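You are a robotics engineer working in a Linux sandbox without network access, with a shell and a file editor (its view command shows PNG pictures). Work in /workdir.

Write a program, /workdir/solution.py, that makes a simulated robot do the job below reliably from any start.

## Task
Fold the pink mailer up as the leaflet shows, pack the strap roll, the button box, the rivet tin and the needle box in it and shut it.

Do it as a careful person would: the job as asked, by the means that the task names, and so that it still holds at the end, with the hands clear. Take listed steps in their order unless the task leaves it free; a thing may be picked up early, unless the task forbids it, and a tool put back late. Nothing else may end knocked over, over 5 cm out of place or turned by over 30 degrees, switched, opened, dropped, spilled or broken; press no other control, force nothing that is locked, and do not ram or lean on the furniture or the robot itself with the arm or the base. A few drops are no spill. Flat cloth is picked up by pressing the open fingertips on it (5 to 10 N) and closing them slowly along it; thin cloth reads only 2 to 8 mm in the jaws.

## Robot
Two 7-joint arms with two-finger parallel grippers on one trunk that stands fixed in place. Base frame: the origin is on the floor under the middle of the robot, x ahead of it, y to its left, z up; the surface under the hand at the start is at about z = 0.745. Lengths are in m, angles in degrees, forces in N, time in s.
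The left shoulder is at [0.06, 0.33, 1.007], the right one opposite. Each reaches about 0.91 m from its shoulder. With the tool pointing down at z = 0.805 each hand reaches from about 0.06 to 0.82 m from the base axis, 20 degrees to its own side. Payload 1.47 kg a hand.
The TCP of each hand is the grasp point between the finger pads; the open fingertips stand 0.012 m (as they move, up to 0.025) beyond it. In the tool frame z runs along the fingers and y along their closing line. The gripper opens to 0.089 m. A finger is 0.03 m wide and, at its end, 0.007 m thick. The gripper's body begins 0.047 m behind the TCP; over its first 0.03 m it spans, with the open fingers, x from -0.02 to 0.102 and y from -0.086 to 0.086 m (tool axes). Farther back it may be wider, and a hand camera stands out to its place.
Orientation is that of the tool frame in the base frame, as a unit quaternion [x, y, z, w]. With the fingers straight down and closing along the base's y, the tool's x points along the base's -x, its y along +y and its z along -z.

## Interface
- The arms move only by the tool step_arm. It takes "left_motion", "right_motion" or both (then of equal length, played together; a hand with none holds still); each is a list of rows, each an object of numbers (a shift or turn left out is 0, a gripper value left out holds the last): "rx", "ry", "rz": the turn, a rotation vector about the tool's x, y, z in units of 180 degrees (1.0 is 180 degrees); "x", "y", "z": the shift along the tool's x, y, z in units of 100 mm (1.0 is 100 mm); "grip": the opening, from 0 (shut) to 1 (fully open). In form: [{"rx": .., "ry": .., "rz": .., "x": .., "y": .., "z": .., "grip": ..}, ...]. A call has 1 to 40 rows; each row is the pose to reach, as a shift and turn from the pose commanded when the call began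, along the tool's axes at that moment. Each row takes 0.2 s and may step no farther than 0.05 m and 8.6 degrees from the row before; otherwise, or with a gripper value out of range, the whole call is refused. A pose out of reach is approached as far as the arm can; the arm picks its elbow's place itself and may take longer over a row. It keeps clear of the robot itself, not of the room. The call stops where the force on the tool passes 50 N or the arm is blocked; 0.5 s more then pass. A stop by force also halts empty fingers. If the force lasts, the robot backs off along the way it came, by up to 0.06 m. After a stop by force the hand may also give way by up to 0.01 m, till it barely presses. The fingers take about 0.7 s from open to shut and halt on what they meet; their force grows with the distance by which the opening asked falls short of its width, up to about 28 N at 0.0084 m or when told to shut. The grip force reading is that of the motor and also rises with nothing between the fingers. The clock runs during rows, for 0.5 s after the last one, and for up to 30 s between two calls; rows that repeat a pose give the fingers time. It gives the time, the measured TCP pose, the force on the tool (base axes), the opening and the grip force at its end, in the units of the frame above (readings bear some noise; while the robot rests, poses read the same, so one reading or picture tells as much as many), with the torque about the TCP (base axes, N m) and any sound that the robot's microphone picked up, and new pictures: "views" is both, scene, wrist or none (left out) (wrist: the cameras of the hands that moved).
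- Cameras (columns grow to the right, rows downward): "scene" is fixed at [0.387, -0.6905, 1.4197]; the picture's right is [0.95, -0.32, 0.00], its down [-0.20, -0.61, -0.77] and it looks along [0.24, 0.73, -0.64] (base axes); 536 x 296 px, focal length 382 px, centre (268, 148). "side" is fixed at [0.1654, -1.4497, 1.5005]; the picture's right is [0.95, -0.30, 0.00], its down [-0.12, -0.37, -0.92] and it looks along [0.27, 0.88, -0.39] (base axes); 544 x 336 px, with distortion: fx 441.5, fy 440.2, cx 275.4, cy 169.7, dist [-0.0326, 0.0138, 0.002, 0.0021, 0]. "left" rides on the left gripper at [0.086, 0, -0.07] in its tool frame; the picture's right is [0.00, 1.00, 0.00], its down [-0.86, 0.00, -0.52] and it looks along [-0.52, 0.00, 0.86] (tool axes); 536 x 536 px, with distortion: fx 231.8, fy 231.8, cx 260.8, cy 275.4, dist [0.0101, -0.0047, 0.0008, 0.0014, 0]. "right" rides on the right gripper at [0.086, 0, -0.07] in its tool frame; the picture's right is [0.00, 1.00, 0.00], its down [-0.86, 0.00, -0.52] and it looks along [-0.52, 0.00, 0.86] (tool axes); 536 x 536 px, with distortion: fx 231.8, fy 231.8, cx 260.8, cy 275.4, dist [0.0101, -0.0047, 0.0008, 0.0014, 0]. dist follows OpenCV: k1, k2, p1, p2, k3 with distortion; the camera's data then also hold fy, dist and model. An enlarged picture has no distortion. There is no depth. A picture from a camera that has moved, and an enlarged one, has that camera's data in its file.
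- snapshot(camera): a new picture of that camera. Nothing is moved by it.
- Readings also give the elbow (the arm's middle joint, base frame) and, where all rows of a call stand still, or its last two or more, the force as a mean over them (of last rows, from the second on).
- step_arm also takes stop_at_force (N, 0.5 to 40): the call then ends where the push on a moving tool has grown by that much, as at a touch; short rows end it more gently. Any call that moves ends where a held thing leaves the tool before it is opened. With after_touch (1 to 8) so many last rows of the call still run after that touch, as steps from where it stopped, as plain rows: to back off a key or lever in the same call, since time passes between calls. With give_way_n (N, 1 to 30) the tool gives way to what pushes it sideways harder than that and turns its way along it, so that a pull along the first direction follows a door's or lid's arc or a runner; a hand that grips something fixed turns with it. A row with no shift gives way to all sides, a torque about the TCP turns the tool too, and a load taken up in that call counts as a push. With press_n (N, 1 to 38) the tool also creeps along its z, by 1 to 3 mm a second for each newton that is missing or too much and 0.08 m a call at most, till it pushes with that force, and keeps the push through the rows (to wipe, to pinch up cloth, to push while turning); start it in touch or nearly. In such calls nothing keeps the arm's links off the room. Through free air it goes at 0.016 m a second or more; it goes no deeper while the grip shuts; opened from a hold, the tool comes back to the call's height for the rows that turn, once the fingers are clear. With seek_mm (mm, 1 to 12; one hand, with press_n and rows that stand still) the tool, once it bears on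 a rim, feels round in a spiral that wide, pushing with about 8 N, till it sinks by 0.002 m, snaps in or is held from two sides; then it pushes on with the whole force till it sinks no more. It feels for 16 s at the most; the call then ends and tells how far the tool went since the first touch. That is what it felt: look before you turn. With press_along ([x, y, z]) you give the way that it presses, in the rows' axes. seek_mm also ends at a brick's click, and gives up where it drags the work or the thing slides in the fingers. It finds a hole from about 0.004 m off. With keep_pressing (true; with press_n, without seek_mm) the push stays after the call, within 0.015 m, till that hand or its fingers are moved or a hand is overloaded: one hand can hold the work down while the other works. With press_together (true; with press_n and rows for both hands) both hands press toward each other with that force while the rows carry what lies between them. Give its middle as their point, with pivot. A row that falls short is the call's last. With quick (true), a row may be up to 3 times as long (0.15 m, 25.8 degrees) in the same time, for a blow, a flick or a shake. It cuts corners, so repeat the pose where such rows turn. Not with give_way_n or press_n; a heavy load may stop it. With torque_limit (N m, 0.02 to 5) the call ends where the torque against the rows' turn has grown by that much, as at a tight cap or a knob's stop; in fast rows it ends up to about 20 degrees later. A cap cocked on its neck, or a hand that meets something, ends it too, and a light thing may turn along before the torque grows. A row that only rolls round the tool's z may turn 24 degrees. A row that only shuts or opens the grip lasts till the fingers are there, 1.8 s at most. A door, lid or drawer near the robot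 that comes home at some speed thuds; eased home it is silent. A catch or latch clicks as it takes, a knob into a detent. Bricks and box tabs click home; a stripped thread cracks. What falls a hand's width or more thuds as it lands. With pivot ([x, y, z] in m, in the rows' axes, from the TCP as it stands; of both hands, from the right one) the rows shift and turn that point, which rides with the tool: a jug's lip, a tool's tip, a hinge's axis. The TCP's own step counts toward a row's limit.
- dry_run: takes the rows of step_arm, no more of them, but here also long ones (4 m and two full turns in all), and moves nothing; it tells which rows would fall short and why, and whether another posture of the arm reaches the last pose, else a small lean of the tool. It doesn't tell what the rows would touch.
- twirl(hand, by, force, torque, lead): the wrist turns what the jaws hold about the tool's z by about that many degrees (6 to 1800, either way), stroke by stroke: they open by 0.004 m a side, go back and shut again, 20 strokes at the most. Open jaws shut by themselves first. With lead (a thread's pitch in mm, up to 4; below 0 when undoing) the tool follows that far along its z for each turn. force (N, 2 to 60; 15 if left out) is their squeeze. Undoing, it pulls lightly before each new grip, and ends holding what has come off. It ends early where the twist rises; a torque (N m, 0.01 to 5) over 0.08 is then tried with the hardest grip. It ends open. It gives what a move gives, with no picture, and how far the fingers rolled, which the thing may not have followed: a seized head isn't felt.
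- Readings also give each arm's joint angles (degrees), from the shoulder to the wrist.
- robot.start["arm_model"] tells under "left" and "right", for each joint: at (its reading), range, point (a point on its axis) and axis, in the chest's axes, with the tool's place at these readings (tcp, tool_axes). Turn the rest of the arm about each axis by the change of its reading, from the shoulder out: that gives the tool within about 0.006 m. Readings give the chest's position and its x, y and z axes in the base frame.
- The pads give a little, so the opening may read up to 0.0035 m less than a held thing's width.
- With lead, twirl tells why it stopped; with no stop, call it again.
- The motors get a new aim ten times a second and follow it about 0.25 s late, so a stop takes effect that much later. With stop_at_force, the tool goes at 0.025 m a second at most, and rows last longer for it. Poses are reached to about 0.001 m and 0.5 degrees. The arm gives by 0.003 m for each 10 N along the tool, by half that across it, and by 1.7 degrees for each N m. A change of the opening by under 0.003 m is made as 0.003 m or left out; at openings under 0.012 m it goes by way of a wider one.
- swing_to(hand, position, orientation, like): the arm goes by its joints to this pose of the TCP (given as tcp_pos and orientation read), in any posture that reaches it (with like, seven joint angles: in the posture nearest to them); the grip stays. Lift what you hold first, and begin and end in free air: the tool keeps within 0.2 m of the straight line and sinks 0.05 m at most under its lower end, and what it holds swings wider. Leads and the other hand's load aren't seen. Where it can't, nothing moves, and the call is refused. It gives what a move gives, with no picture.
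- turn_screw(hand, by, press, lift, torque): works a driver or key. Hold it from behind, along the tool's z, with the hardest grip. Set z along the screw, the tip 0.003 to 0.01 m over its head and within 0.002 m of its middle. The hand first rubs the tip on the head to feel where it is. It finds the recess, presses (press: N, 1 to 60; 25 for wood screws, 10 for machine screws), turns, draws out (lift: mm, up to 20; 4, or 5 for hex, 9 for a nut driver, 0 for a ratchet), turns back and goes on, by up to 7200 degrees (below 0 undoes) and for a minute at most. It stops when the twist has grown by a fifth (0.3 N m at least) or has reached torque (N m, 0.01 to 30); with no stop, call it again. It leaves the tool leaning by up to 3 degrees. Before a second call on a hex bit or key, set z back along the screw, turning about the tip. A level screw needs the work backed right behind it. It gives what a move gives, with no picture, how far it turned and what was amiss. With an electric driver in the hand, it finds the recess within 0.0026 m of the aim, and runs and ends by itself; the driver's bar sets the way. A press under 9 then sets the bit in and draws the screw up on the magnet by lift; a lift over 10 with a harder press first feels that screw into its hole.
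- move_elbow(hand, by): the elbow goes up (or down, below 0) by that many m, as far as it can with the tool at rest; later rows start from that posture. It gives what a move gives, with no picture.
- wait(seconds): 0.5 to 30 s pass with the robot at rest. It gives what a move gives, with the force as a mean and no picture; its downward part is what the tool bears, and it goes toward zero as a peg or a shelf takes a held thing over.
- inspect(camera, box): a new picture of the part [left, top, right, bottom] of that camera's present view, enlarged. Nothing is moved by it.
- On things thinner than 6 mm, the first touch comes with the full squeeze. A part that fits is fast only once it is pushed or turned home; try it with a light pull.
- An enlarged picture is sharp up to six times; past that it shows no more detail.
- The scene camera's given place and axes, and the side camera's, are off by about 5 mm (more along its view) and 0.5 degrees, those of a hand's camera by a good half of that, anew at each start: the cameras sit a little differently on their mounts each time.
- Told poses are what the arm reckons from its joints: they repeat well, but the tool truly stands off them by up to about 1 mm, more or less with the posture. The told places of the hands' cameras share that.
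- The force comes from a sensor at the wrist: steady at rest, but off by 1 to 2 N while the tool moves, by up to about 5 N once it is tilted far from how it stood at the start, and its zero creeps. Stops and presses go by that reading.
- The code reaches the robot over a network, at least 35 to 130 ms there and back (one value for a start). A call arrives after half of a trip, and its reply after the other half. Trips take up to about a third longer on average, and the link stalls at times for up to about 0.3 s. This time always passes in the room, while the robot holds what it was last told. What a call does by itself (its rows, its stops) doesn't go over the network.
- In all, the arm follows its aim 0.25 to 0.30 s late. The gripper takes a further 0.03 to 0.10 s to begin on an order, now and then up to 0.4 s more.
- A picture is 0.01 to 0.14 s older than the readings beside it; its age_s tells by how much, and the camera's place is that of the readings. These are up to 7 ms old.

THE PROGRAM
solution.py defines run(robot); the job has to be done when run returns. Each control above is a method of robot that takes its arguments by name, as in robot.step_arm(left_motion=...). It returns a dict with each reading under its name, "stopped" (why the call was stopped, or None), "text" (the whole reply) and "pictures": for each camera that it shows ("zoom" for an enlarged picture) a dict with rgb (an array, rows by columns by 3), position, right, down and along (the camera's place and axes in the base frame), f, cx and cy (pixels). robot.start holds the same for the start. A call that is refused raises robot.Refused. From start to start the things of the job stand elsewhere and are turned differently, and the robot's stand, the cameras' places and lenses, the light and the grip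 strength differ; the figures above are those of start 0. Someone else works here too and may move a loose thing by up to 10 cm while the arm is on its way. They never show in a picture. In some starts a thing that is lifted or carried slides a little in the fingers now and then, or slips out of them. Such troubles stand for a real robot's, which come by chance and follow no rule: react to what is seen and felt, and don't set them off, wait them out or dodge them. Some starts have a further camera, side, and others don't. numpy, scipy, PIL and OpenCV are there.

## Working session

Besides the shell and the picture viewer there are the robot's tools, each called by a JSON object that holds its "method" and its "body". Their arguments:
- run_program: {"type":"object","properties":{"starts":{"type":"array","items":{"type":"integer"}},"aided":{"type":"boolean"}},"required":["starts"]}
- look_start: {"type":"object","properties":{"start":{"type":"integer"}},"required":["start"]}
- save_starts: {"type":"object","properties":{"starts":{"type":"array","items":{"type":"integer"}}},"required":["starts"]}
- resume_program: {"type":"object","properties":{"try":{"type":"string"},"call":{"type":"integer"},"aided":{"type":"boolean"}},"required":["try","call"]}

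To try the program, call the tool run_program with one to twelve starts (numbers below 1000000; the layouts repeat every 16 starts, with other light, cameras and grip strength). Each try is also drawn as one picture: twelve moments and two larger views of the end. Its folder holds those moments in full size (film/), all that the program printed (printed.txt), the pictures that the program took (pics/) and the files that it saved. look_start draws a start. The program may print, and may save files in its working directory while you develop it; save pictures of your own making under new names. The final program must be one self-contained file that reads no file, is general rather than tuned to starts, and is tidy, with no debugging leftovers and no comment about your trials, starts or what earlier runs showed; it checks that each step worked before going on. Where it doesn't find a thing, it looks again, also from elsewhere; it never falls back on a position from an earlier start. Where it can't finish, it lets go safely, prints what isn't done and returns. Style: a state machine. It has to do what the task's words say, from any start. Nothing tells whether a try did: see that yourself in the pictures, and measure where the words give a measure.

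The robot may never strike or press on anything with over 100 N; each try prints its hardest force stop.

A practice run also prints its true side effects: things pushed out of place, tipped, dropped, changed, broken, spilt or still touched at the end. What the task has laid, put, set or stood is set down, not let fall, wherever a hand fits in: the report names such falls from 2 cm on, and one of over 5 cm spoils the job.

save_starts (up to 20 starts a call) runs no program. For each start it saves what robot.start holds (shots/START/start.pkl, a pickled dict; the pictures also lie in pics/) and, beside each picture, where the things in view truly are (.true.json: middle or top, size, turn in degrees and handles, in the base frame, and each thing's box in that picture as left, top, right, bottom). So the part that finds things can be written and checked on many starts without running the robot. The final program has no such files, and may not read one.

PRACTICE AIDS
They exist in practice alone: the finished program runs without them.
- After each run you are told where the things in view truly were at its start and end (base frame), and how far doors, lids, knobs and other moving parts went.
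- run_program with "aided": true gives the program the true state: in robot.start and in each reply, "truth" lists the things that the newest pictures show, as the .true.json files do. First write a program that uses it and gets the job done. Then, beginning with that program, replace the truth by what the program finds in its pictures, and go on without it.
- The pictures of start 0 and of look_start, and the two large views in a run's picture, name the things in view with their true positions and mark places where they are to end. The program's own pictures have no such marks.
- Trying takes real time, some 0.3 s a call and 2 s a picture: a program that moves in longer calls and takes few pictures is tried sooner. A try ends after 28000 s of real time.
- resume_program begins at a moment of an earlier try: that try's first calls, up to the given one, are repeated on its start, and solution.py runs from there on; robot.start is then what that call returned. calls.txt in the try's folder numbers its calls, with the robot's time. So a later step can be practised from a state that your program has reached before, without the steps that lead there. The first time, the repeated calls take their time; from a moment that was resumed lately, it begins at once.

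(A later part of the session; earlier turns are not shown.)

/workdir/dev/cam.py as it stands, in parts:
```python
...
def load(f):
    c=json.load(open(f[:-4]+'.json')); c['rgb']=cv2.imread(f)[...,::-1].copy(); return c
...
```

```bash
cd /workdir; cat dev/dbg.py dev/exp1.py dev/res.py; cat dev/fake.py dev/fall.sh dev/clear.py dev/mont.py; for s in 5 6 14; do echo == $s; cat runs/052_start$s/log.txt | cut -c1-330; done
```

```text
# ---- debugging
def _T(r):
    return {t['name'].replace('pink mailer','').strip():t for t in r.get('truth',[])}
def _ab(n): return ''.join(w[0] for w in n.replace(' wall','').replace('wall ','').replace('lid wing','wing').replace(' flap','').split())
def _say(self,tag='',z=0,log=False):
    r=self.rig.reply; t=_T(r)
    s=' '.join(_ab(n)+'=%.0f'%x['now'] for n,x in sorted(t.items()) if 'now' in x and abs(x['now'])>1.5)
    b=t.get('')
    if z: s+=' Z '+' '.join(_ab(n)+'=%.0f'%(1000*x['centre'][2]-746.5) for n,x in sorted(t.items()) if 'now' in x and _ab(n) in('lbe','rbe','li','ri','t','b'))
    f=lambda k:' '.join('%.1f'%x for x in r[k+'_contact_force'])
    print('%.0f'%r['time'],tag,'|',s,'|',b and '%.0f %.0f %.0f y%.0f t%.0f'%(*(1000*np.array(b['centre'])),b['yaw']+90,b['tilt']) or '','| L',f('left'),'R',f('right'),self.rig.heard[getattr(self,'told',0):],file=open('log.txt','a')); self.told=len(self.rig.heard)
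def _seen(self,views,m):
    self.say('SEEN %.1f %.1f y%.1f %s mis %.2f'%(m['x'],m['y'],m['yaw'],' '.join(_ab(n)+'=%.0f'%m[n] for n in sorted(self.loose)),mismatch(views,m)),log=True)
    import pickle
    self.count=getattr(self,'count',0)+1
    for v in views:
        im=v.rgb[...,::-1].copy(); cs,_=cv2.findContours((v.draw(m)>.5).astype(np.uint8),cv2.RETR_LIST,cv2.CHAIN_APPROX_NONE); cv2.drawContours(im,cs,-1,(0,255,0),1)
        cv2.imwrite('fit%02d_%s.jpg'%(self.count,v.hand),(im*(.7+.3*v.clear[...,None])).astype(np.uint8))
Job.say=_say; Job.seen=_seen
_view=Job.view
def _view2(self,s,reply=None):
    if reply is None:
        reply=self.robot.snapshot(camera=HANDS[s])
        if 'truth' in reply: self.rig.reply={**self.rig.reply,'truth':reply['truth']}
    return _view(self,s,reply)
Job.view=_view2
_ARM={'left': {'at': [71.76, -25.66, -42.3, 123.94, -17.4, 76.39, -143.34], 'range': [[-175.0, 175.0], [-116.0, 118.0], [-175.0, 175.0], [-3.0, 181.0], [-175.0, 175.0], [-95.0, 178.0], [-175.0, 175.0]], 'point': [[0.06, 0.33, 0.0], [0.06, 0.33, 0.0], [0.0203, 0.4505, 0.2641], [0.0648, 0.4283, 0.2809], [0.3596, 0.2378, 0.2713], [0.3596, 0.2378, 0.2713], [0.4204, 0.1925, 0.1742]], 'axis': [[0.0, 0.0, -1.0], [0.9498, 0.313, 0.0], [0.1355, -0.4112, -0.9014], [0.5125, 0.8077, -0.2914], [-0.7791, 0.5801, 0.2376], [0.5971, 0.8022, -0.0009], [0.0024, -0.0006, 1.0]], 'slides': [False, False, False, False, False, False, False], 'tcp': [0.42, 0.1926, 0.0244], 'tool_axes': [[-1.0, 0.0, 0.0024], [0.0, 1.0, 0.0006], [-0.0024, 0.0006, -1.0]]}, 'right': {'at': [83.4, -16.67, -49.47, 112.56, -12.84, 78.74, -142.3], 'range': [[-175.0, 175.0], [-116.0, 118.0], [-175.0, 175.0], [-3.0, 181.0], [-175.0, 175.0], [-95.0, 178.0], [-175.0, 175.0]], 'point': [[0.06, -0.33, 0.0], [0.06, -0.33, 0.0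], [0.0503, -0.4135, 0.2807], [0.0937, -0.3856, 0.2905], [0.3817, -0.1848, 0.2976], [0.3817, -0.1848, 0.2976], [0.4418, -0.1383, 0.2006]], 'axis': [[0.0, 0.0, 1.0], [-0.9934, 0.1149, 0.0], [-0.033, -0.2849, 0.958], [-0.5619, 0.798, 0.218], [0.7759, 0.5998, -0.1955], [-0.6116, 0.7912, 0.0], [-0.0002, -0.0001, -1.0]], 'slides': [False, False, False, False, False, False, False], 'tcp': [0.4418, -0.1383, 0.0508], 'tool_axes': [[-1.0, 0.0, 0.0002], [0.0, 1.0, -0.0001], [-0.0002, -0.0001, -1.0]]}}
def _plain(x):
    if isinstance(x,Frame): return ('Frame',*map(float,x.origin[:2]),float(x.yaw))
    if isinstance(x,Pose): return ('Pose',x.p.tolist(),x.R.tolist(),x.width)
    if isinstance(x,np.ndarray): return ('arr',x.round(3).tolist())
    if isinstance(x,dict): return {k:_plain(v) for k,v in x.items()}
    if isinstance(x,list): return [_plain(v) for v in x]
    if isinstance(x,(float,np.floating)): return round(float(x),3)
    return x
def _rich(x):
    if isinstance(x,tuple) and x and x[0]=='Frame': return Frame(*x[1:])
    if isinstance(x,tuple) and x and x[0]=='Pose': return Pose(x[1],np.array(x[2]),x[3])
    if isinstance(x,tuple) and x and x[0]=='arr': return np.array(x[1],np.float32)
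    if isinstance(x,dict): return {k:_rich(v) for k,v in x.items()}
    if isinstance(x,list): return [_rich(v) for v in x]
    return x
def _dump(job,state):
    d={k:_plain(v) for k,v in vars(job).items() if k not in('robot','rig','last','count')}
    open('state_%s.txt'%state,'w').write(repr(dict(d,aim=_plain(job.rig.aim),time=job.rig.reply['time'])))
Job.mark=_dump
def make(robot,init=None):
    robot.start.setdefault('arm_model',_ARM)
    job=Job(robot)
    if init:
        init=_rich(init); init.pop('time',0); job.rig.aim=init.pop('aim',job.rig.aim)
        for k,v in init.items(): setattr(job,k,v)
    return job
def drive(robot,state='survey',until='done',init=None):
    job=make(robot,init)
    try:
        while state not in(until,'done'):
            print('==',state,'%.1f'%job.rig.reply['time'],file=open('log.txt','a'))
            _dump(job,state)
            state=getattr(job,state)()
        _dump(job,state)
    except Trouble as e:
        print('TROUBLE',e); job.say()
        for c in('left','right','scene'): robot.snapshot(camera=c)
    return job

def exp(robot):
    import pickle
    T=dict(_T(robot.start)); job=drive(robot,until='pack'); rig=job.rig; out=[]
    job.mark('end')
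    rig.travel({s:[job.hover(s,-55,260,150,88.8,120)] for s in HANDS})
    for names in (('button box','needle box'),('strap roll','rivet tin')):
        rig.travel({s:[Frame(*(1000*np.array(T[n]['centre'][:2])),0).pose(s,[0,0,110],turn('z',70)@leaning(0,18 if 'box' not in n else 0,0),76)]*2 for s,n in zip(HANDS,names)})
        for s in HANDS:
            r=robot.snapshot(camera=HANDS[s]); out.append((s,r['pictures'][HANDS[s]],_plain(rig.measured(s)),r['truth']))
    pickle.dump((out,_plain(job.model),_plain(job.tables)),open('close.pkl','wb'))
# res.py RUN MARK [STATE] [UNTIL] : builds solution.py to resume from a dumped state; prints the call number
import sys,subprocess,glob
run=glob.glob('/workdir/runs/%s*'%sys.argv[1])[0]; mark=sys.argv[2]
state=sys.argv[3] if len(sys.argv)>3 else mark; until=sys.argv[4] if len(sys.argv)>4 else 'done'
d=open(f'{run}/state_{mark}.txt').read(); t=eval(d)['time']
calls=[l.split() for l in open(run+'/calls.txt') if l.strip() and l.split()[0].isdigit()]
n=[int(c[0]) for c in calls if float(c[1])<=t+.06 and c[3] not in('snapshot','inspect')][-1]
subprocess.run(['/workdir/dev/mk.sh',f'drive(robot,{state!r},{until!r},{d})'])
print(run.split('/')[-1],'call',n)
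# offline kinematic run of the job: python3 dev/fake.py [start...] ; env V=1 verbose, X= goal x
import sys,os,pickle,json,glob; sys.path.insert(0,'/workdir/dev')
from kin import K,gap,np,Rot
import cv2
src=''.join(open(f).read() for f in ['/workdir/dev/rig.py']+sorted(glob.glob('/workdir/dev/see*.py'))+sorted(glob.glob('/workdir/dev/job?.py')))
G={}; exec(compile('\n'.join(l for l in src.split('\n') if not l.rstrip().endswith('# dbg')),'sol','exec'),G)
WALL=[.777,.647,.689,.58,.662,.698,.532,.641,.614,.668,.675,.594,.727,.608,.749,.661]
def jac(k,q):
    t,r,P,A=k.fk(q); return t,r,P,np.vstack([np.cross(A,t-P).T,A.T])
def follow(k,q,p,R,n=3):
    for share in [1/i for i in range(n,0,-1)]+[1]:
        t,r,P,J=jac(k,q); e=share*np.r_[p-t,cv2.Rodrigues(R@r.T)[0].ravel()]; W=np.ones(7)
        for _ in range(3):
            Jw=J*W; dq=W*(Jw.T@np.linalg.solve(Jw@Jw.T+1e-4*np.eye(6),e)); over=((q+dq<k.lim[:,0])|(q+dq>k.lim[:,1]))&(W>0)
            if not over.any(): break
            W[over]=0
        q=np.clip(q+dq,*k.lim.T)
    t,r,P,A=k.fk(q); return q,max(1000*np.linalg.norm(p-t),np.degrees(np.linalg.norm(cv2.Rodrigues(R@r.T)[0])))
class Fake:
    Refused=Exception
    def __init__(s,i):
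        st=pickle.load(open(f'/workdir/shots/{i}/start.pkl','rb')); s.q={h:np.radians(st[h+'_joint angles']) for h in K}
        s.cmd={h:K[h].fk(s.q[h])[:2] for h in K}; s.w={h:.0888 for h in K}; s.t=0; s.log=[]; s.tag=''
        s.start={**s.reply(),'arm_model':st['arm_model'],'chest position':st['chest position']}
    def reply(s,stopped=None):
        r=dict(stopped=stopped,text='',time=s.t)
        for h in K:
            p,R=s.cmd[h]; r.update({h+'_tcp_pos':p,h+'_orientation':Rot.from_matrix(R).as_quat(),h+'_width':max(s.w[h],.003),h+'_contact_force':np.zeros(3),h+'_joint angles':np.degrees(s.q[h]),h+'_elbow':K[h].fk(s.q[h])[2][3]})
        return r
    def note(s,h,err,jump):
        q=np.degrees(s.q[h]); f=sys._getframe(); names=[]
        while f: names.append(f.f_code.co_name+':%d'%f.f_lineno) if f.f_code.co_filename=='sol' else 0; f=f.f_back
        names=[n for n in names if n.split(':')[0] not in('call','move','go','travel','press','safe_rows','raise_elbow')]
        s.log.append(dict(h=h,q=q,err=err,jump=jump,ey=K[h].fk(s.q[h])[2][2:4,1].max(),ez=K[h].fk(s.q[h])[2][2:6,2].min(),gap=gap(s.q['left'],s.q['right'])[0],where='<'.join(names[:2]),lim=np.degrees(np.minimum(s.q[h]-K[h].lim[:,0],K[h].lim[:,1]-s.q[h])).min()))
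    def step_arm(s,left_motion=None,right_motion=None,stop_at_force=None,quick=False,**kw):
        rows={h:m for h,m in(('left',left_motion),('right',right_motion)) if m}; base=dict(s.cmd); n=len(next(iter(rows.values()))); assert 0<n<=40
        for i in range(n):
            for h,m in rows.items():
                r=m[i]; p0,R0=base[h]; p=p0+R0@np.array([r['x'],r['y'],r['z']])*.1; R=R0@Rot.from_rotvec(np.pi*np.array([r['rx'],r['ry'],r['rz']])).as_matrix()
                assert np.linalg.norm(p-s.cmd[h][0])<.05*(3 if quick else 1) and np.degrees(Rot.from_matrix(R.T@s.cmd[h][1]).magnitude())<8.6*(3 if quick else 1)
                q0=s.q[h]; s.q[h],err=follow(K[h],q0,p,R)
                if err>1: s.q[h],err=follow(K[h],q0,p,R,16)
                pass; s.cmd[h]=(p,R); s.w[h]=r['grip']*.0888; s.note(h,err,np.degrees(abs(s.q[h]-q0).max()))
        s.t+=.2*n+.6
        return s.reply('as much as was asked' if stop_at_force else None)
    def swing_to(s,hand,position,orientation,like):
        s.cmd[hand]=(np.array(position),Rot.from_quat(orientation).as_matrix()); s.q[hand],_=follow(K[hand],np.radians(like),*s.cmd[hand],20); s.t+=4; return s.reply()
    def wait(s,seconds): s.t+=seconds; return s.reply()
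    def move_elbow(s,hand,by):
        k=K[hand]; z0=k.fk(s.q[hand])[2][3,2]
        for _ in range(200):
            t,r,P,J=jac(k,s.q[hand]); n=np.linalg.svd(J)[2][-1]; best=None
            for d in(.03,-.03):
                q,err=follow(k,np.clip(s.q[hand]+d*n,*k.lim.T),*s.cmd[hand],1); z=k.fk(q)[2][3,2]
                if err<.5 and (z-P[3,2])*np.sign(by)>2e-5 and abs(z-z0)<abs(by): best=q
            if best is None: break
            s.q[hand]=best
        s.t+=1.3; s.elbows=getattr(s,'elbows',0)+1; s.note(hand,0,0); return s.reply()
BLANK=[(556,65),(422,30),(436,52),(449,-65),(556,-31),(588,14),(579,-148),(524,-24),(445,-45),(522,32),(395,12),(476,-126),(487,47),(485,-81),(564,84),(553,30)]
def run(i,until='done'):
    rob=Fake(i); job=G['Job'](rob); Frame=G['Frame']
    T=json.load(open(f'/workdir/shots/{i}/pics/000_scene.true.json')); T={t['name']:t for t in (T if isinstance(T,list) else T['things'])}; job.T=T
    yaw=(T['pink mailer']['yaw']+90+90)%180-90; job.model=dict(x=BLANK[i][0],y=BLANK[i][1],yaw=yaw)
    def look(*a):
        if job.model.get('front')==15: job.model['front']=23
        if job.model.get('back')==83: pass
        return []
    job.look=look; job.rig.force=lambda s: job.box.R@([5.5,0,27] if s==job.worker else [-11,0,0])
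    exec(open('/workdir/dev/fakehooks.py').read(),dict(G,job=job,rob=rob,T=T))
    job.spread(Frame(BLANK[i][0]+25,BLANK[i][1],0),150,200)
    job.goal=Frame(float(os.environ.get('X',465 if BLANK[i][0]<440 else 495)),BLANK[i][1]*.88,0); job.worker=1 if BLANK[i][1]*.88>45 else -1
    if 'W' in os.environ: job.worker=int(os.environ['W'])
    state='front_wall'
    while state not in(until,'done') and hasattr(job,state): state=getattr(job,state)()
    return rob
if __name__=='__main__':
    for i in map(int,sys.argv[1:]):
        rob=run(i,os.environ.get('U','done')); L=rob.log; bad={}
        for e in L:
            for name,flag,val in(('wall',e['h']=='left' and e['ey']>WALL[i]-.09,1000*(e['ey']+.06-WALL[i])),('err',e['err']>2,e['err']),('lim',e['lim']<3,-e['lim']),('gap',e['gap']<.005,-1000*e['gap']),('jump',e['jump']>32,e['jump']),('low',e['ez']<.85,850-1000*e['ez'])):
                key=(e['where'],e['h'][0],name)
                if flag and (key not in bad or val>bad[key][0]): bad[key]=(val,e['q'].round().astype(int).tolist())
        print(i,'t=%.0f'%rob.t,'elbows',getattr(rob,'elbows',0),'maxy %.3f'%max(e['ey'] for e in L if e['h']=='left'),{n:sum(k[2]==n for k in bad) for n in('wall','err','lim','gap','jump','low')})
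        if os.environ.get('V'):
            for k,v in bad.items():
                if k[2] in os.environ['V'] or os.environ['V']=='1': print('    ',*k,'%.0f'%v[0],v[1])
#!/bin/bash
export OMP_NUM_THREADS=1 OPENBLAS_NUM_THREADS=1; cd /workdir
python3 dev/fake.py 0 1 2 3 4 5 6 7 > /tmp/fa.txt 2>&1 & python3 dev/fake.py 8 9 10 11 12 13 14 15 > /tmp/fb.txt 2>&1; wait; cat /tmp/fa.txt /tmp/fb.txt | sed "s/'//g"
import sys; sys.path.insert(0,'/workdir/dev'); sys.path.insert(0,'/tmp')
from fake import *
globals().update({k:v for k,v in G.items() if not k.startswith('__')})
from scipy.spatial import cKDTree
def grid(*r,st=4): return np.stack(np.meshgrid(*[np.linspace(a,b,max(2,int(abs(b-a)/st)+1)) for a,b in r]),-1).reshape(-1,len(r))
def tube(a,b,z0,z1,p=2.):
    g=grid((0,360),(z0,z1),st=5); c,s=cos(g[:,0]),sin(g[:,0]); k=(abs(c)**p+abs(s)**p)**(-1/p); return np.column_stack([a*c*k,b*s*k,g[:,1]])
def hand(w):
    t=tip_length(w); P={}
    g=grid((-15,15),(0,1),(0,44),st=3.7); f=np.column_stack([g[:,0],w/2+g[:,1]*(7+g[:,2]/8),t-g[:,2]]); P['f+']=f; P['f-']=f*[1,-1,1]
    g=grid((-12,12),(0,1),(0,1),st=.12); g=g[np.isin(g[:,0],np.unique(g[:,0])[::33])]
    top=min(w/2+50,86); d=t+47
    k=np.column_stack([g[:,0],(w/2+g[:,1]*14)*(1-g[:,2])+g[:,2]*(10+g[:,1]*(top-10)),t-44-g[:,2]*26]); k2=np.column_stack([g[:,0],top+(50-top)*g[:,2],t-70-g[:,2]*20])
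    k=np.vstack([k,k2]); P['knuckle']=np.vstack([k,k*[1,-1,1]])
    P['body']=np.vstack([tube(20,50,-47,-60,3),tube(30,55,-60,-75,3),tube(37,55,-75,-130,3)])
    P['black']=grid((-58,-37),(-20,20),(-117,-80))
    P['cam']=np.vstack([grid((73,105),(-17,17),(-96,-62),st=5),np.linspace([80,0,-90],[37,0,-120],12)])
    P['wrist']=tube(45,45,-130,-260)
    return P
def card(model):
    out={}
    for name,(R,sh) in placements(model).items():
        o=np.array(PANELS[name][3],np.float32); g=grid(*zip(o.min(0),o.max(0)),st=3)
        g=g[[cv2.pointPolygonTest(o,tuple(map(float,p)),False)>=0 for p in g]]; out[name]=lifted(g,1.5)@R.T+sh
    return out
_c={}
def near(pose,model,only=None,skip=(),limit=8):
    key=tuple(sorted(model.items()))
    if key not in _c: _c[key]={n:cKDTree(p) for n,p in card(model).items()}
    res=[]
    for part,pts in hand(pose.width).items():
        W=pose.p+pts@pose.R.T
        if W[:,2].min()-TABLE<(3 if part[0]=='f' else 25): res.append('%s/table %.0f'%(part,W[:,2].min()-TABLE))
        for n,tree in _c[key].items():
            if (only and not any(o in n for o in only)) or any(s in part+'/'+n for s in skip): continue
            d=tree.query(W,distance_upper_bound=limit+2)[0].min()-1.5
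            if d<limit: res.append('%s/%s %.0f'%(part,n,d))
    return res
def hands(a,b,limit=12):
    res=[]
    for n,p in hand(a.width).items():
        t=cKDTree(a.p+p@a.R.T)
        for m,q in hand(b.width).items():
            d=t.query(b.p+q@b.R.T,distance_upper_bound=limit)[0].min()
            if d<limit: res.append('%s|%s %.0f'%(n,m,d))
    return res
k=K['left']
def natural(pose,sw=0):
    p=pose.p/1000; w=p-.24*pose.R[:,2]; az=np.degrees(np.arctan2(w[1]-.33,w[0]-.06)); best=None
    for j5,j7 in((0,-120),(0,0),(70,-120),(-70,0),(70,120)):
        q=np.radians([-az,10,sw,125,j5,45,j7])
        for it in range(40):
            t,r,P,J=jac(k,q); e=np.r_[p-t,.3*cv2.Rodrigues(pose.R@r.T)[0].ravel()]; J[3:]*=.3; J[:,2]=0
            dq=J.T@np.linalg.solve(J@J.T+1e-5*np.eye(6),e); q=q+dq*min(1,.3/abs(dq).max())
            if np.linalg.norm(e)<1e-4: break
        d=(np.degrees(q)+180)%360-180
        if np.linalg.norm(e)<1e-3 and abs(d[0])<100 and 0<d[3]<180 and (best is None or abs(d[4])<abs(best[4])): best=d
        if best is not None and best[5]>0: break
    return best
def joints(f,places=((465,-130),(465,75),(500,0))):
    return ' | '.join('-' if d is None else '%d %d %d %d'%tuple(d[3:]) for d in [natural(f(Frame(x,y,0))) for x,y in places])
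B=Frame(480,0,0); M=dict(x=480,y=0,yaw=0)
import sys,cv2,numpy as np
# mont.py cols width [r] files...
a=sys.argv[1:]; c=int(a[0]); w=int(a[1]); a=a[2:]
rot=a[0]=='r'
if rot:a=a[1:]
ims=[]
for f in a:
    i=cv2.imread(f)
    if rot:i=i[::-1,::-1].copy()
    i=cv2.resize(i,(w,int(i.shape[0]*w/i.shape[1])),interpolation=cv2.INTER_CUBIC if w>i.shape[1] else cv2.INTER_AREA)
    cv2.putText(i,f.split('/')[-1][:-4],(3,14),0,.5,(0,255,255),1); ims.append(i)
rows=[]
for k in range(0,len(ims),c):
    r=ims[k:k+c]; h=max(i.shape[0] for i in r)
    o=np.zeros((h,w*c,3),np.uint8)
    for j,i in enumerate(r):o[:i.shape[0],j*w:(j+1)*w]=i
    rows.append(o)
cv2.imwrite('/tmp/m.png',np.vstack(rows))
== 5
== survey 0.0
10 SEEN 588.5 13.0 y-1.4  mis 0.01 |  | 588 14 746 y-2 t0 | L 0.1 -0.1 0.4 R 0.0 0.5 0.0 
10 SEEN 588.0 13.7 y-1.8  mis 0.01 |  | 588 14 746 y-2 t0 | L 0.1 -0.1 0.4 R 0.0 0.5 0.0 
== front_wall 9.5
18 SEEN 588.5 14.5 y-1.8 f=-3 mis 0.00 |  | 588 14 746 y-2 t0 | L 0.0 0.2 0.3 R 0.2 -0.8 0.1 
31 edge [ 2.  -0.3 -1.3][-11.9   1.4   4.2] |  | 588 14 746 y-2 t0 | L -11.8 1.8 4.2 R 6.6 -1.6 23.8 
38 SEEN 588.9 14.8 y-2.0 f=19 mis 0.00 | f=22 | 588 14 746 y-2 t0 | L 0.1 0.4 -0.4 R 5.8 -2.2 25.0 
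47 SEEN 591.5 14.3 y-2.0 f=86 mis 0.00 | f=87 | 590 15 747 y-2 t0 | L 0.3 0.3 1.6 R 0.4 -0.7 0.6 
== place 47.0
50 SEEN 590.7 12.7 y-2.3 f=86 mis 0.00 | f=87 | 590 14 747 y-2 t0 | L -0.5 -0.8 4.0 R 0.2 0.3 -0.1 
54 over [-13.3  49.1  36.8  94.8  11.4  74.9 -65.4] | f=134 | 494 17 746 y0 t0 | L 0.0 0.4 4.0 R 0.0 -0.1 0.1 
== back_wall 61.0
62 SEEN 497.4 13.9 y-0.4 f=86 mis 0.00 | f=88 | 496 16 746 y0 t0 | L -0.6 -0.4 3.8 R -0.1 -0.1 -0.1 
84 over [ -61.8   65.2   60.7  140.5  -34.8   -7.4 -128.1] | b=143 f=76 rbe=-20 | 498 15 748 y0 t1 | L 0.6 -0.1 0.4 R 2.1 -0.9 8.3 
120 SEEN 491.1 11.9 y4.0 b=87 f=75 lbe=-11 lfe=-1 rbe=2 rfe=-3 mis 0.00 |  | 491 11 746 y4 t0 | L 0.0 0.1 0.3 R -0.3 -0.7 0.1 
== ears 119.7
124 SEEN 490.9 8.9 y4.3 b=87 f=75 lbe=-11 lfe=-1 rbe=4 rfe=-1 mis 0.00 | f=76 | 491 11 746 y4 t0 | L 0.1 -0.4 0.0 R -0.1 -0.3 -0.1 
129 SEEN 492.1 7.7 y4.3 b=83 f=88 lbe=-11 lfe=-1 rbe=4 rfe=-1 mis 0.00 | b=83 f=88 lbe=-11 | 492 10 747 y4 t0 | L 0.5 -1.4 2.4 R 0.0 -0.2 0.0 
154 SEEN 492.5 9.2 y4.0 b=75 f=88 lbe=-12 lfe=-1 rbe=84 rfe=92 mis 0.00 | b=69 f=88 lbe=-11 rfe=91 | 492 10 747 y4 t0 | L 0.7 -1.2 3.1 R -0.1 -0.5 -0.2 
159 SEEN 493.5 12.3 y4.4 b=70 f=77 lbe=-12 lfe=-1 rbe=84 rfe=92 mis 0.00 | f=77 rbe=82 rfe=91 | 493 10 746 y4 t0 | L 0.1 -0.2 -0.2 R 0.1 -1.2 0.0 
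164 SEEN 495.5 13.0 y4.7 b=72 f=88 lbe=-12 lfe=-1 rbe=84 rfe=92 mis 0.00 | b=71 f=88 rbe=82 rfe=91 | 494 11 747 y4 t0 | L 0.2 -0.1 0.1 R 0.0 -0.5 0.7 
187 SEEN 495.3 11.9 y4.6 b=69 f=89 lbe=87 lfe=90 rbe=86 rfe=92 mis 0.00 | b=70 f=88 lfe=90 rbe=82 rfe=91 | 495 11 747 y4 t0 | L 0.8 0.9 -0.5 R 0.0 -0.7 0.3 
== sides 187.2
191 SEEN 494.8 12.5 y4.3 b=71 f=88 lbe=87 lfe=91 rbe=86 rfe=92 mis 0.00 | b=70 f=88 lfe=90 rbe=82 rfe=91 | 495 11 747 y4 t0 | L 0.0 0.1 0.4 R -0.1 -1.0 0.5 
208 righted | b=86 f=88 lfe=90 rbe=82 rfe=91 Z b=32 li=70 rbe=32 | 494 11 747 y4 t0 | L 0.1 -0.4 0.5 R 0.0 -1.2 0.7 
218 rolled | f=88 lbe=90 lfe=90 li=62 lo=90 lt=91 rbe=82 rfe=91 | 494 11 747 y4 t0 | L -0.2 -1.3 1.5 R 0.3 0.3 -0.3 
220 no click w 19.6 | f=88 lbe=89 lfe=90 li=85 lo=89 lt=83 rbe=82 rfe=91 | 494 11 746 y4 t0 | L -1.2 -4.6 9.7 R 0.3 0.3 0.4 
226 no click w 9.2 | f=88 lbe=90 lfe=90 li=107 lo=90 lt=73 rbe=82 rfe=91 | 494 11 746 y4 t0 | L -9.0 4.8 27.5 R 1.1 0.0 -0.4 
231 no click w 9.2 | f=88 lbe=90 lfe=90 li=106 lo=90 lt=75 rbe=82 rfe=91 | 495 11 747 y4 t0 | L -8.9 5.4 25.7 R 1.8 -0.9 -0.4 
232  | b=84 f=88 lbe=90 lfe=90 li=104 lo=90 lt=75 rbe=82 rfe=91 | 494 11 747 y4 t0 | L 0.2 0.4 0.0 R -0.1 -1.0 0.4 
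== 6
== survey 0.0
4 SEEN 579.3 -147.2 y-9.7  mis 0.01 |  | 579 -148 746 y-9 t0 | L -0.2 0.0 0.6 R 0.2 0.5 -0.2 
4 SEEN 579.4 -148.2 y-9.0  mis 0.01 |  | 579 -148 746 y-9 t0 | L -0.2 0.0 0.6 R 0.2 0.5 -0.2 
== front_wall 3.7
11 SEEN 579.7 -147.2 y-9.0 f=1 mis 0.00 |  | 579 -148 746 y-9 t0 | L -0.1 0.1 0.0 R 0.3 -0.1 -0.4 
22 edge [23.2 -0.7  2. ][-2.3  0.2  3.7] |  | 579 -148 746 y-9 t0 | L -2.2 0.6 3.7 R 6.4 -1.6 25.0 
22  |  | 579 -148 746 y-9 t0 | L -2.2 0.6 3.7 R 6.4 -1.6 25.0 
== 14
== survey 0.0
4 SEEN 564.4 85.9 y22.5  mis 0.00 |  | 564 84 746 y23 t0 | L -0.1 -0.2 0.0 R 0.3 -0.1 0.2 
4 SEEN 564.3 84.5 y22.8  mis 0.00 |  | 564 84 746 y23 t0 | L -0.1 -0.2 0.0 R 0.3 -0.1 0.2 
== front_wall 4.2
12 SEEN 564.9 84.0 y22.7 f=1 mis 0.00 |  | 564 84 746 y23 t0 | L 0.4 0.1 -0.2 R 0.2 0.3 0.4 
24 edge [ 0.6  0.2 -0.5][-11.1  -0.2   2.8] |  | 564 84 746 y23 t0 | L 6.8 3.3 24.4 R -10.2 -4.5 2.8 
32 SEEN 565.8 83.5 y22.7 f=22 mis 0.00 | f=23 | 564 84 746 y23 t0 | L 6.1 3.3 25.0 R 0.3 0.2 0.2 
41 SEEN 568.2 85.0 y22.7 f=87 mis 0.00 | f=87 | 566 83 747 y22 t0 | L 0.0 -0.2 -0.1 R 0.4 0.3 1.2 
== place 41.1
44 SEEN 568.6 85.6 y22.8 f=87 mis 0.00 | f=87 | 566 83 747 y23 t0 | L 0.0 -0.1 0.0 R 0.0 0.0 0.5 
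50 over [ 28.2  47.   -7.4  85.7  44.3  84.5 -77.8] | f=134 | 496 61 747 y0 t0 | L -0.1 0.0 0.0 R 0.7 0.0 0.9 
== back_wall 56.4
58 SEEN 496.7 63.4 y0.3 f=88 mis 0.00 | f=88 | 495 62 747 y0 t0 | L 0.1 0.1 0.1 R 0.5 0.3 -0.2 
80 over [ -79.    71.5   64.9  140.5  -39.4    6.9 -133.6] | b=142 f=76 lbe=-20 | 494 62 748 y0 t1 | L 2.0 -0.1 8.3 R 0.0 0.4 -0.1 
116 SEEN 490.2 66.4 y-4.5 b=88 f=73 lbe=4 lfe=-0 rbe=-16 rfe=-4 mis 0.01 | rbe=-11 | 486 67 747 y-5 t0 | L -0.3 -0.2 0.2 R -0.1 0.0 0.2 
== ears 115.8
119 SEEN 488.1 69.0 y-5.1 b=87 f=76 lbe=4 lfe=-1 rbe=-16 rfe=-4 mis 0.00 | f=76 | 486 67 747 y-5 t0 | L -0.3 -0.2 -0.1 R -0.2 0.1 -0.3 
124 SEEN 489.7 69.6 y-4.9 b=83 f=89 lbe=4 lfe=-1 rbe=-16 rfe=-4 mis 0.00 | b=83 f=88 rbe=-11 | 488 68 747 y-5 t0 | L -0.4 -0.2 -0.1 R 0.1 0.4 0.5 
145 SEEN 491.3 68.4 y-4.4 b=78 f=89 lbe=87 lfe=90 rbe=-15 rfe=-4 mis 0.00 | b=72 f=88 lfe=90 rbe=-11 | 488 67 747 y-5 t0 | L -0.4 0.0 -0.2 R -0.1 -0.2 0.2 
151 SEEN 490.1 63.9 y-5.0 b=72 f=77 lbe=87 lfe=90 rbe=-11 rfe=-0 mis 0.00 | f=78 lbe=85 lfe=90 | 489 67 746 y-5 t0 | L -0.3 0.1 -0.1 R -0.4 0.3 0.0 
156 SEEN 490.7 63.4 y-5.0 b=73 f=88 lbe=87 lfe=90 rbe=-11 rfe=0 mis 0.00 | b=73 f=88 lbe=85 lfe=90 | 490 67 747 y-5 t0 | L -1.3 -0.7 2.1 R -0.4 0.2 0.0 
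180 SEEN 490.5 64.5 y-4.7 b=68 f=88 lbe=85 lfe=90 rbe=85 rfe=92 mis 0.00 | b=70 f=88 lbe=85 lfe=90 rfe=91 | 490 67 747 y-5 t0 | L -0.3 -0.1 0.2 R -0.3 -0.1 0.1 
== sides 179.9
182 SEEN 490.6 63.6 y-4.8 b=72 f=88 lbe=85 lfe=90 rbe=86 rfe=92 mis 0.00 | b=70 f=88 lbe=85 lfe=90 rfe=91 | 490 66 747 y-5 t0 | L -0.2 -0.3 0.2 R -0.3 -0.2 -0.1 
200 righted | b=86 f=88 lbe=85 lfe=90 rfe=90 Z b=32 lbe=32 ri=70 | 489 67 747 y-5 t0 | L -0.4 0.2 0.2 R 0.1 -0.1 0.4 
211 rolled | f=88 lbe=85 lfe=90 rbe=90 rfe=90 ri=65 ro=90 rt=89 | 490 66 747 y-5 t0 | L 0.0 -1.8 -0.4 R -0.5 1.5 1.0 
216 seated w 9.7 | f=88 lbe=85 lfe=90 rbe=90 rfe=90 ri=100 ro=90 rt=81 | 490 67 747 y-5 t0 | L 1.7 -0.9 -0.5 R -9.7 -6.6 28.4 heard: click, click
220 pressed | f=88 lbe=85 lfe=90 rbe=90 rfe=91 ri=93 ro=90 rt=87 | 489 67 746 y-5 t0 | L 1.4 1.0 -1.9 R -7.8 -7.4 25.9 
222 SEEN 489.0 64.1 y-3.8 b=90 f=89 lbe=90 lfe=90 mis 0.02 | b=88 f=88 lbe=85 lfe=90 rfe=90 rt=87 | 489 67 747 y-5 t0 | L -0.3 -0.4 0.0 R -0.3 -0.1 0.2 
227 SEEN 489.9 67.9 y-5.1 b=88 f=89 lbe=86 lfe=91 mis 0.01 | f=88 lfe=90 rbe=90 rfe=90 ri=92 ro=90 rt=87 | 489 67 746 y-5 t0 | L -0.4 -0.1 -0.1 R -0.5 -0.3 0.5 
232 SEEN 490.0 68.2 y-5.5 b=89 f=89 lbe=86 lfe=91 mis 0.01 | b=88 f=89 lfe=90 rbe=90 rfe=90 ri=92 ro=90 rt=87 | 490 67 747 y-5 t1 | L -0.4 -0.1 0.0 R 0.2 -0.8 1.7 
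252 rolled | f=89 lbe=90 lfe=90 li=54 lo=90 lt=99 rfe=90 ri=93 ro=90 rt=87 | 489 67 747 y-5 t0 | L -0.9 -1.4 2.0 R 0.1 0.1 2.8 
255 no click w 22.6 | f=88 lbe=90 lfe=90 li=70 lo=89 lt=92 rfe=90 ri=93 ro=90 rt=87 | 490 68 747 y-6 t0 | L -4.4 -7.1 12.5 R 1.2 2.6 1.6 
260 seated w 9.7 | f=88 lbe=90 lfe=90 li=100 lo=90 lt=80 rfe=90 ri=93 ro=90 rt=87 | 490 67 746 y-6 t0 | L -8.3 2.9 22.4 R 2.0 3.7 1.3 heard: click, click
265 pressed | f=88 lbe=90 lfe=90 li=90 lo=90 lt=89 rfe=90 ri=93 ro=90 rt=87 | 489 67 746 y-5 t0 | L -10.3 3.5 27.1 R 0.2 -0.7 4.9 
266 SEEN 491.9 67.9 y-5.3 b=91 f=89 mis 0.01 | b=89 f=89 lfe=90 lt=89 rbe=90 rfe=90 ri=93 ro=90 rt=87 | 489 67 747 y-5 t0 | L -0.7 0.0 -0.5 R -0.9 -0.2 3.8 
```

```bash
cd /workdir; cut -c1-260 runs/052_start6/calls.txt | head -50; cat runs/052_start6/printed.txt; ls runs/052_start6 runs/052_start6/pics
```

```text
1 2.0 s move_elbow
2 3.7 s step_arm
3 3.7 s snapshot
4 3.8 s snapshot
5 10.6 s step_arm
6 10.6 s snapshot
7 12.4 s step_arm
8 14.1 s step_arm
9 15.6 s step_arm
10 17.4 s step_arm
11 18.4 s step_arm
12 19.2 s step_arm
13 19.9 s step_arm
14 22.3 s step_arm
15 22.4 s snapshot
16 22.4 s snapshot
17 22.5 s snapshot
18 23.6 s move_elbow
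19 25.5 s step_arm
20 27.1 s step_arm
21 27.1 s snapshot
22 27.2 s snapshot
23 28.4 s step_arm
24 28.4 s snapshot
25 28.5 s snapshot
   goal [ 495.         -130.16757869  745.        ] 399.0
TROUBLE the front wall's edge was not felt
runs/052_start6:
calls.txt
close.pkl
film
film.png
fit01_left.jpg
fit01_right.jpg
fit02_left.jpg
fit02_right.jpg
fit03_left.jpg
log.txt
pics
printed.txt
solution.py
state_end.txt
state_front_wall.txt
state_survey.txt

runs/052_start6/pics:
000_left.json
000_left.png
000_right.json
000_right.png
000_scene.json
000_scene.png
000_side.json
000_side.png
003_left.json
003_left.png
004_right.json
004_right.png
007_left.json
007_left.png
018_left.json
018_left.png
019_right.json
019_right.png
020_scene.json
020_scene.png
024_left.json
024_left.png
025_right.json
025_right.png
028_left.json
028_left.png
029_right.json
029_right.png
```

```bash
cd /workdir; cut -c1-260 runs/052_start5/calls.txt | tail -32; ls runs/052_start5/pics | tail -20
```

```text
90 187.2 s step_arm
91 187.3 s snapshot
92 187.5 s snapshot
93 189.2 s move_elbow
94 191.1 s step_arm
95 191.2 s snapshot
96 193.6 s step_arm
97 194.9 s step_arm
98 201.8 s step_arm
99 203.7 s step_arm
100 208.2 s step_arm
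101 209.8 s step_arm
102 213.8 s step_arm
103 217.9 s step_arm
104 220.0 s step_arm
105 221.3 s step_arm
106 223.3 s step_arm
107 225.6 s step_arm
108 226.9 s step_arm
109 229.0 s step_arm
110 231.3 s step_arm
111 232.5 s step_arm
112 232.7 s snapshot
113 232.8 s snapshot
114 233.0 s snapshot
115 234.7 s step_arm
116 236.4 s step_arm
117 236.6 s snapshot
118 236.7 s snapshot
119 238.0 s step_arm
120 238.1 s snapshot
121 238.3 s snapshot
115_left.json
115_left.png
116_right.json
116_right.png
119_left.json
119_left.png
139_left.json
139_left.png
140_right.json
140_right.png
141_scene.json
141_scene.png
144_left.json
144_left.png
145_right.json
145_right.png
147_left.json
147_left.png
148_right.json
148_right.png
```

```bash
cd /workdir; for d in runs/05[0-2]*; do echo $d $(stat -c '%y' $d/calls.txt | cut -c12-19) $(tail -1 $d/calls.txt); done; stat -c '%y' solution.py; nproc; python3 - <<'E'
import pickle
for r in (5,6,14):
    out,model,tables=pickle.load(open(f'/workdir/runs/052_start{r}/close.pkl','rb'))
    print(r,tables)
    for s,p,tool,truth in out[:1]:
        for t in truth:
            if 'mailer' not in t['name']: print('  ',{k:v for k,v in t.items()})
E
```

```text
runs/050_start4 00:00:00 113 222.1 s step_arm
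runs/051_start4 00:00:00 117 229.2 s step_arm
runs/052_start14 00:00:00 141 275.7 s snapshot
runs/052_start5 00:00:00 121 238.3 s snapshot
runs/052_start6 00:00:00 25 28.5 s snapshot
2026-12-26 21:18:39.459309734 +0000
2
5 {'left': ('arr', [-0.1809999942779541, -0.08399999886751175, 5.25]), 'right': ('arr', [-0.1120000034570694, -0.09200000017881393, 5.2220001220703125])}
   {'name': 'strap roll', 'centre': [0.653, 0.358, 0.76], 'size': [0.052, 0.052, 0.02], 'yaw': -108.0, 'tilt': 0, 'foot_top_z': [0.75, 0.77]}
   {'name': 'button box', 'centre': [0.569, 0.39, 0.759], 'size': [0.06, 0.04, 0.018], 'yaw': -113.0, 'tilt': 0, 'foot_top_z': [0.75, 0.768]}
   {'name': 'rivet tin', 'centre': [0.634, -0.345, 0.759], 'size': [0.05, 0.05, 0.018], 'yaw': -98.0, 'tilt': 0, 'foot_top_z': [0.75, 0.768]}
   {'name': 'needle box', 'centre': [0.546, -0.328, 0.758], 'size': [0.075, 0.03, 0.017], 'yaw': -104.0, 'tilt': 0, 'foot_top_z': [0.75, 0.767]}
   {'name': 'trim tray', 'centre': [0.611, 0.374, 0.75], 'size': [0.135, 0.2, 0.011], 'yaw': -110.0, 'tilt': 0, 'foot_top_z': [0.745, 0.756]}
   {'name': 'notions tray', 'centre': [0.59, -0.337, 0.75], 'size': [0.135, 0.2, 0.011], 'yaw': -101.0, 'tilt': 0, 'foot_top_z': [0.745, 0.756]}
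6 {'left': ('arr', [-0.052000001072883606, -0.2160000056028366, 5.361000061035156]), 'right': ('arr', [-0.07599999755620956, -0.17100000381469727, 5.294000148773193])}
   {'name': 'strap roll', 'centre': [0.643, 0.185, 0.76], 'size': [0.052, 0.052, 0.02], 'yaw': -94.0, 'tilt': 0, 'foot_top_z': [0.75, 0.77]}
   {'name': 'button box', 'centre': [0.554, 0.195, 0.759], 'size': [0.06, 0.04, 0.018], 'yaw': -100.0, 'tilt': 0, 'foot_top_z': [0.75, 0.768]}
   {'name': 'rivet tin', 'centre': [0.635, -0.506, 0.759], 'size': [0.05, 0.05, 0.018], 'yaw': -112.0, 'tilt': 0, 'foot_top_z': [0.75, 0.768]}
   {'name': 'needle box', 'centre': [0.554, -0.468, 0.758], 'size': [0.075, 0.03, 0.017], 'yaw': -118.0, 'tilt': 0, 'foot_top_z': [0.75, 0.767]}
   {'name': 'notions tray', 'centre': [0.594, -0.488, 0.75], 'size': [0.135, 0.2, 0.011], 'yaw': -115.0, 'tilt': 0, 'foot_top_z': [0.745, 0.756]}
   {'name': 'trim tray', 'centre': [0.598, 0.19, 0.75], 'size': [0.135, 0.2, 0.011], 'yaw': -97.0, 'tilt': 0, 'foot_top_z': [0.745, 0.756]}
14 {'left': ('arr', [-0.10599999874830246, -0.15600000321865082, 5.085000038146973]), 'right': ('arr', [-0.11100000143051147, -0.11999999731779099, 5.318999767303467])}
   {'name': 'strap roll', 'centre': [0.64, 0.409, 0.76], 'size': [0.052, 0.052, 0.02], 'yaw': -82.0, 'tilt': 0, 'foot_top_z': [0.75, 0.77]}
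   {'name': 'button box', 'centre': [0.55, 0.4, 0.759], 'size': [0.06, 0.04, 0.018], 'yaw': -87.0, 'tilt': 0, 'foot_top_z': [0.75, 0.768]}
   {'name': 'rivet tin', 'centre': [0.636, -0.301, 0.759], 'size': [0.05, 0.05, 0.018], 'yaw': -104.0, 'tilt': 0, 'foot_top_z': [0.75, 0.768]}
   {'name': 'needle box', 'centre': [0.549, -0.275, 0.758], 'size': [0.075, 0.03, 0.017], 'yaw': -109.0, 'tilt': 0, 'foot_top_z': [0.75, 0.767]}
   {'name': 'notions tray', 'centre': [0.592, -0.288, 0.75], 'size': [0.135, 0.2, 0.011], 'yaw': -106.0, 'tilt': 0, 'foot_top_z': [0.745, 0.756]}
   {'name': 'trim tray', 'centre': [0.595, 0.405, 0.75], 'size': [0.135, 0.2, 0.011], 'yaw': -85.0, 'tilt': 0, 'foot_top_z': [0.745, 0.756]}
```

```bash
cd /workdir; ls runs/052_start14/pics | tail -24; ls runs/052_start14/film; ls pics; python3 - <<'E'
import pickle
out,model,tables=pickle.load(open(f'/workdir/runs/052_start14/close.pkl','rb'))
import json,glob
T=json.load(open('/workdir/shots/0/pics/000_scene.true.json'))
T=T if isinstance(T,list) else T['things']
for t in T: print({k:v for k,v in t.items() if k not in('box',)})
E
```

```text
113_left.json
113_left.png
115_right.json
115_right.png
134_right.json
134_right.png
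135_left.json
135_left.png
138_left.json
138_left.png
143_left.json
143_left.png
159_left.json
159_left.png
160_right.json
160_right.png
166_left.json
166_left.png
167_right.json
167_right.png
170_left.json
170_left.png
171_right.json
171_right.png
00_0s.png
01_20s.png
02_38s.png
03_50s.png
04_67s.png
05_106s.png
06_127s.png
07_151s.png
08_180s.png
09_207s.png
10_244s.png
11_276s.png
{'name': 'pink mailer', 'centre': [0.556, 0.065, 0.746], 'size': [0.196, 0.123, 0.003], 'yaw': -90.0, 'tilt': 0, 'foot_top_z': [0.745, 0.748]}
{'name': 'strap roll', 'centre': [0.654, 0.399, 0.76], 'size': [0.052, 0.052, 0.02], 'yaw': -93.0, 'tilt': 0, 'foot_top_z': [0.75, 0.77]}
{'name': 'pink mailer inside', 'top': [0.56, 0.065, 0.748], 'size': [0.152, 0.096], 'yaw': -90.0}
{'name': 'button box', 'centre': [0.565, 0.408, 0.759], 'size': [0.06, 0.04, 0.018], 'yaw': -99.0, 'tilt': 0, 'foot_top_z': [0.75, 0.768]}
{'name': 'rivet tin', 'centre': [0.653, -0.275, 0.759], 'size': [0.05, 0.05, 0.018], 'yaw': -88.0, 'tilt': 0, 'foot_top_z': [0.75, 0.768]}
{'name': 'needle box', 'centre': [0.563, -0.274, 0.758], 'size': [0.075, 0.03, 0.017], 'yaw': -93.0, 'tilt': 0, 'foot_top_z': [0.75, 0.767]}
{'name': 'pink mailer left front ear', 'centre': [0.464, 0.188, 0.746], 'handles': [[0.468, 0.21, 0.746]], 'moves': 'turns', 'axis': [1.0, 0.0, 0.0], 'pivot': [0.462, 0.16, 0.746], 'now': -0.0, 'shut_open': [90.0, 0.0]}
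{'name': 'pink mailer front wall', 'centre': [0.463, 0.065, 0.746], 'moves': 'turns', 'axis': [0.0, 1.0, 0.0], 'pivot': [0.494, 0.065, 0.746], 'now': 0.0, 'shut_open': [90.0, 0.0]}
{'name': 'pink mailer left outer wall', 'centre': [0.556, 0.195, 0.746], 'moves': 'turns', 'axis': [1.0, 0.0, 0.0], 'pivot': [0.556, 0.163, 0.746], 'now': 0.0, 'shut_open': [90.0, 0.0]}
{'name': 'pink mailer left wall top', 'centre': [0.556, 0.23, 0.746], 'moves': 'turns', 'axis': [1.0, 0.0, 0.0], 'pivot': [0.556, 0.226, 0.746], 'now': 0.0, 'shut_open': [90.0, 0.0]}
{'name': 'pink mailer right front ear', 'centre': [0.464, -0.057, 0.746], 'handles': [[0.468, -0.079, 0.746]], 'moves': 'turns', 'axis': [-1.0, 0.0, 0.0], 'pivot': [0.462, -0.03, 0.746], 'now': -0.0, 'shut_open': [90.0, 0.0]}
{'name': 'pink mailer left inner wall', 'centre': [0.556, 0.264, 0.746], 'handles': [[0.556, 0.288, 0.746]], 'moves': 'turns', 'axis': [1.0, 0.0, 0.0], 'pivot': [0.556, 0.233, 0.746], 'now': 0.0, 'shut_open': [90.0, 0.0]}
{'name': 'pink mailer right inner wall', 'centre': [0.555, -0.134, 0.746], 'handles': [[0.555, -0.157, 0.746]], 'moves': 'turns', 'axis': [-1.0, 0.0, 0.0], 'pivot': [0.556, -0.103, 0.746], 'now': 0.0, 'shut_open': [90.0, 0.0]}
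{'name': 'pink mailer right wall top', 'centre': [0.556, -0.1, 0.746], 'moves': 'turns', 'axis': [-1.0, 0.0, 0.0], 'pivot': [0.556, -0.096, 0.746], 'now': 0.0, 'shut_open': [90.0, 0.0]}
{'name': 'pink mailer right outer wall', 'centre': [0.556, -0.065, 0.746], 'moves': 'turns', 'axis': [-1.0, 0.0, 0.0], 'pivot': [0.556, -0.033, 0.746], 'now': 0.0, 'shut_open': [90.0, 0.0]}
{'name': 'pink mailer left back ear', 'centre': [0.647, 0.187, 0.746], 'handles': [[0.643, 0.209, 0.746]], 'moves': 'turns', 'axis': [1.0, 0.0, 0.0], 'pivot': [0.649, 0.16, 0.746], 'now': 0.0, 'shut_open': [90.0, 0.0]}
```

View /workdir/runs/052_start14/film.png

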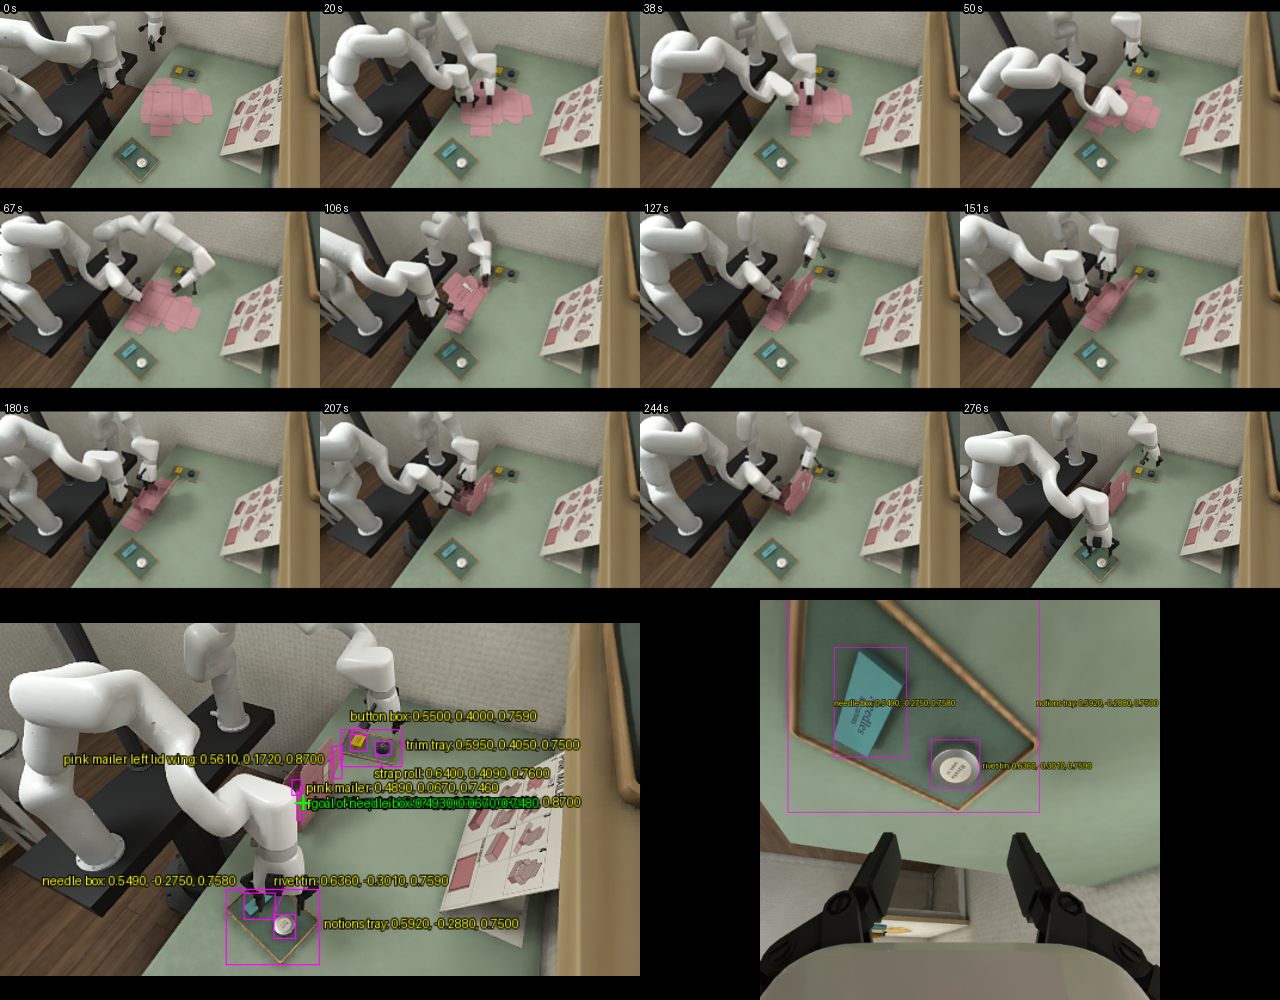

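```bash
cd /workdir; python3 dev/mont.py 4 330 runs/052_start14/pics/{166_left,167_right,170_left,171_right}.png runs/052_start5/pics/{144_left,145_right,147_left,148_right}.png runs/052_start6/pics/{024_left,025_right,028_left,029_right}.png
```

```text
(no output)
```

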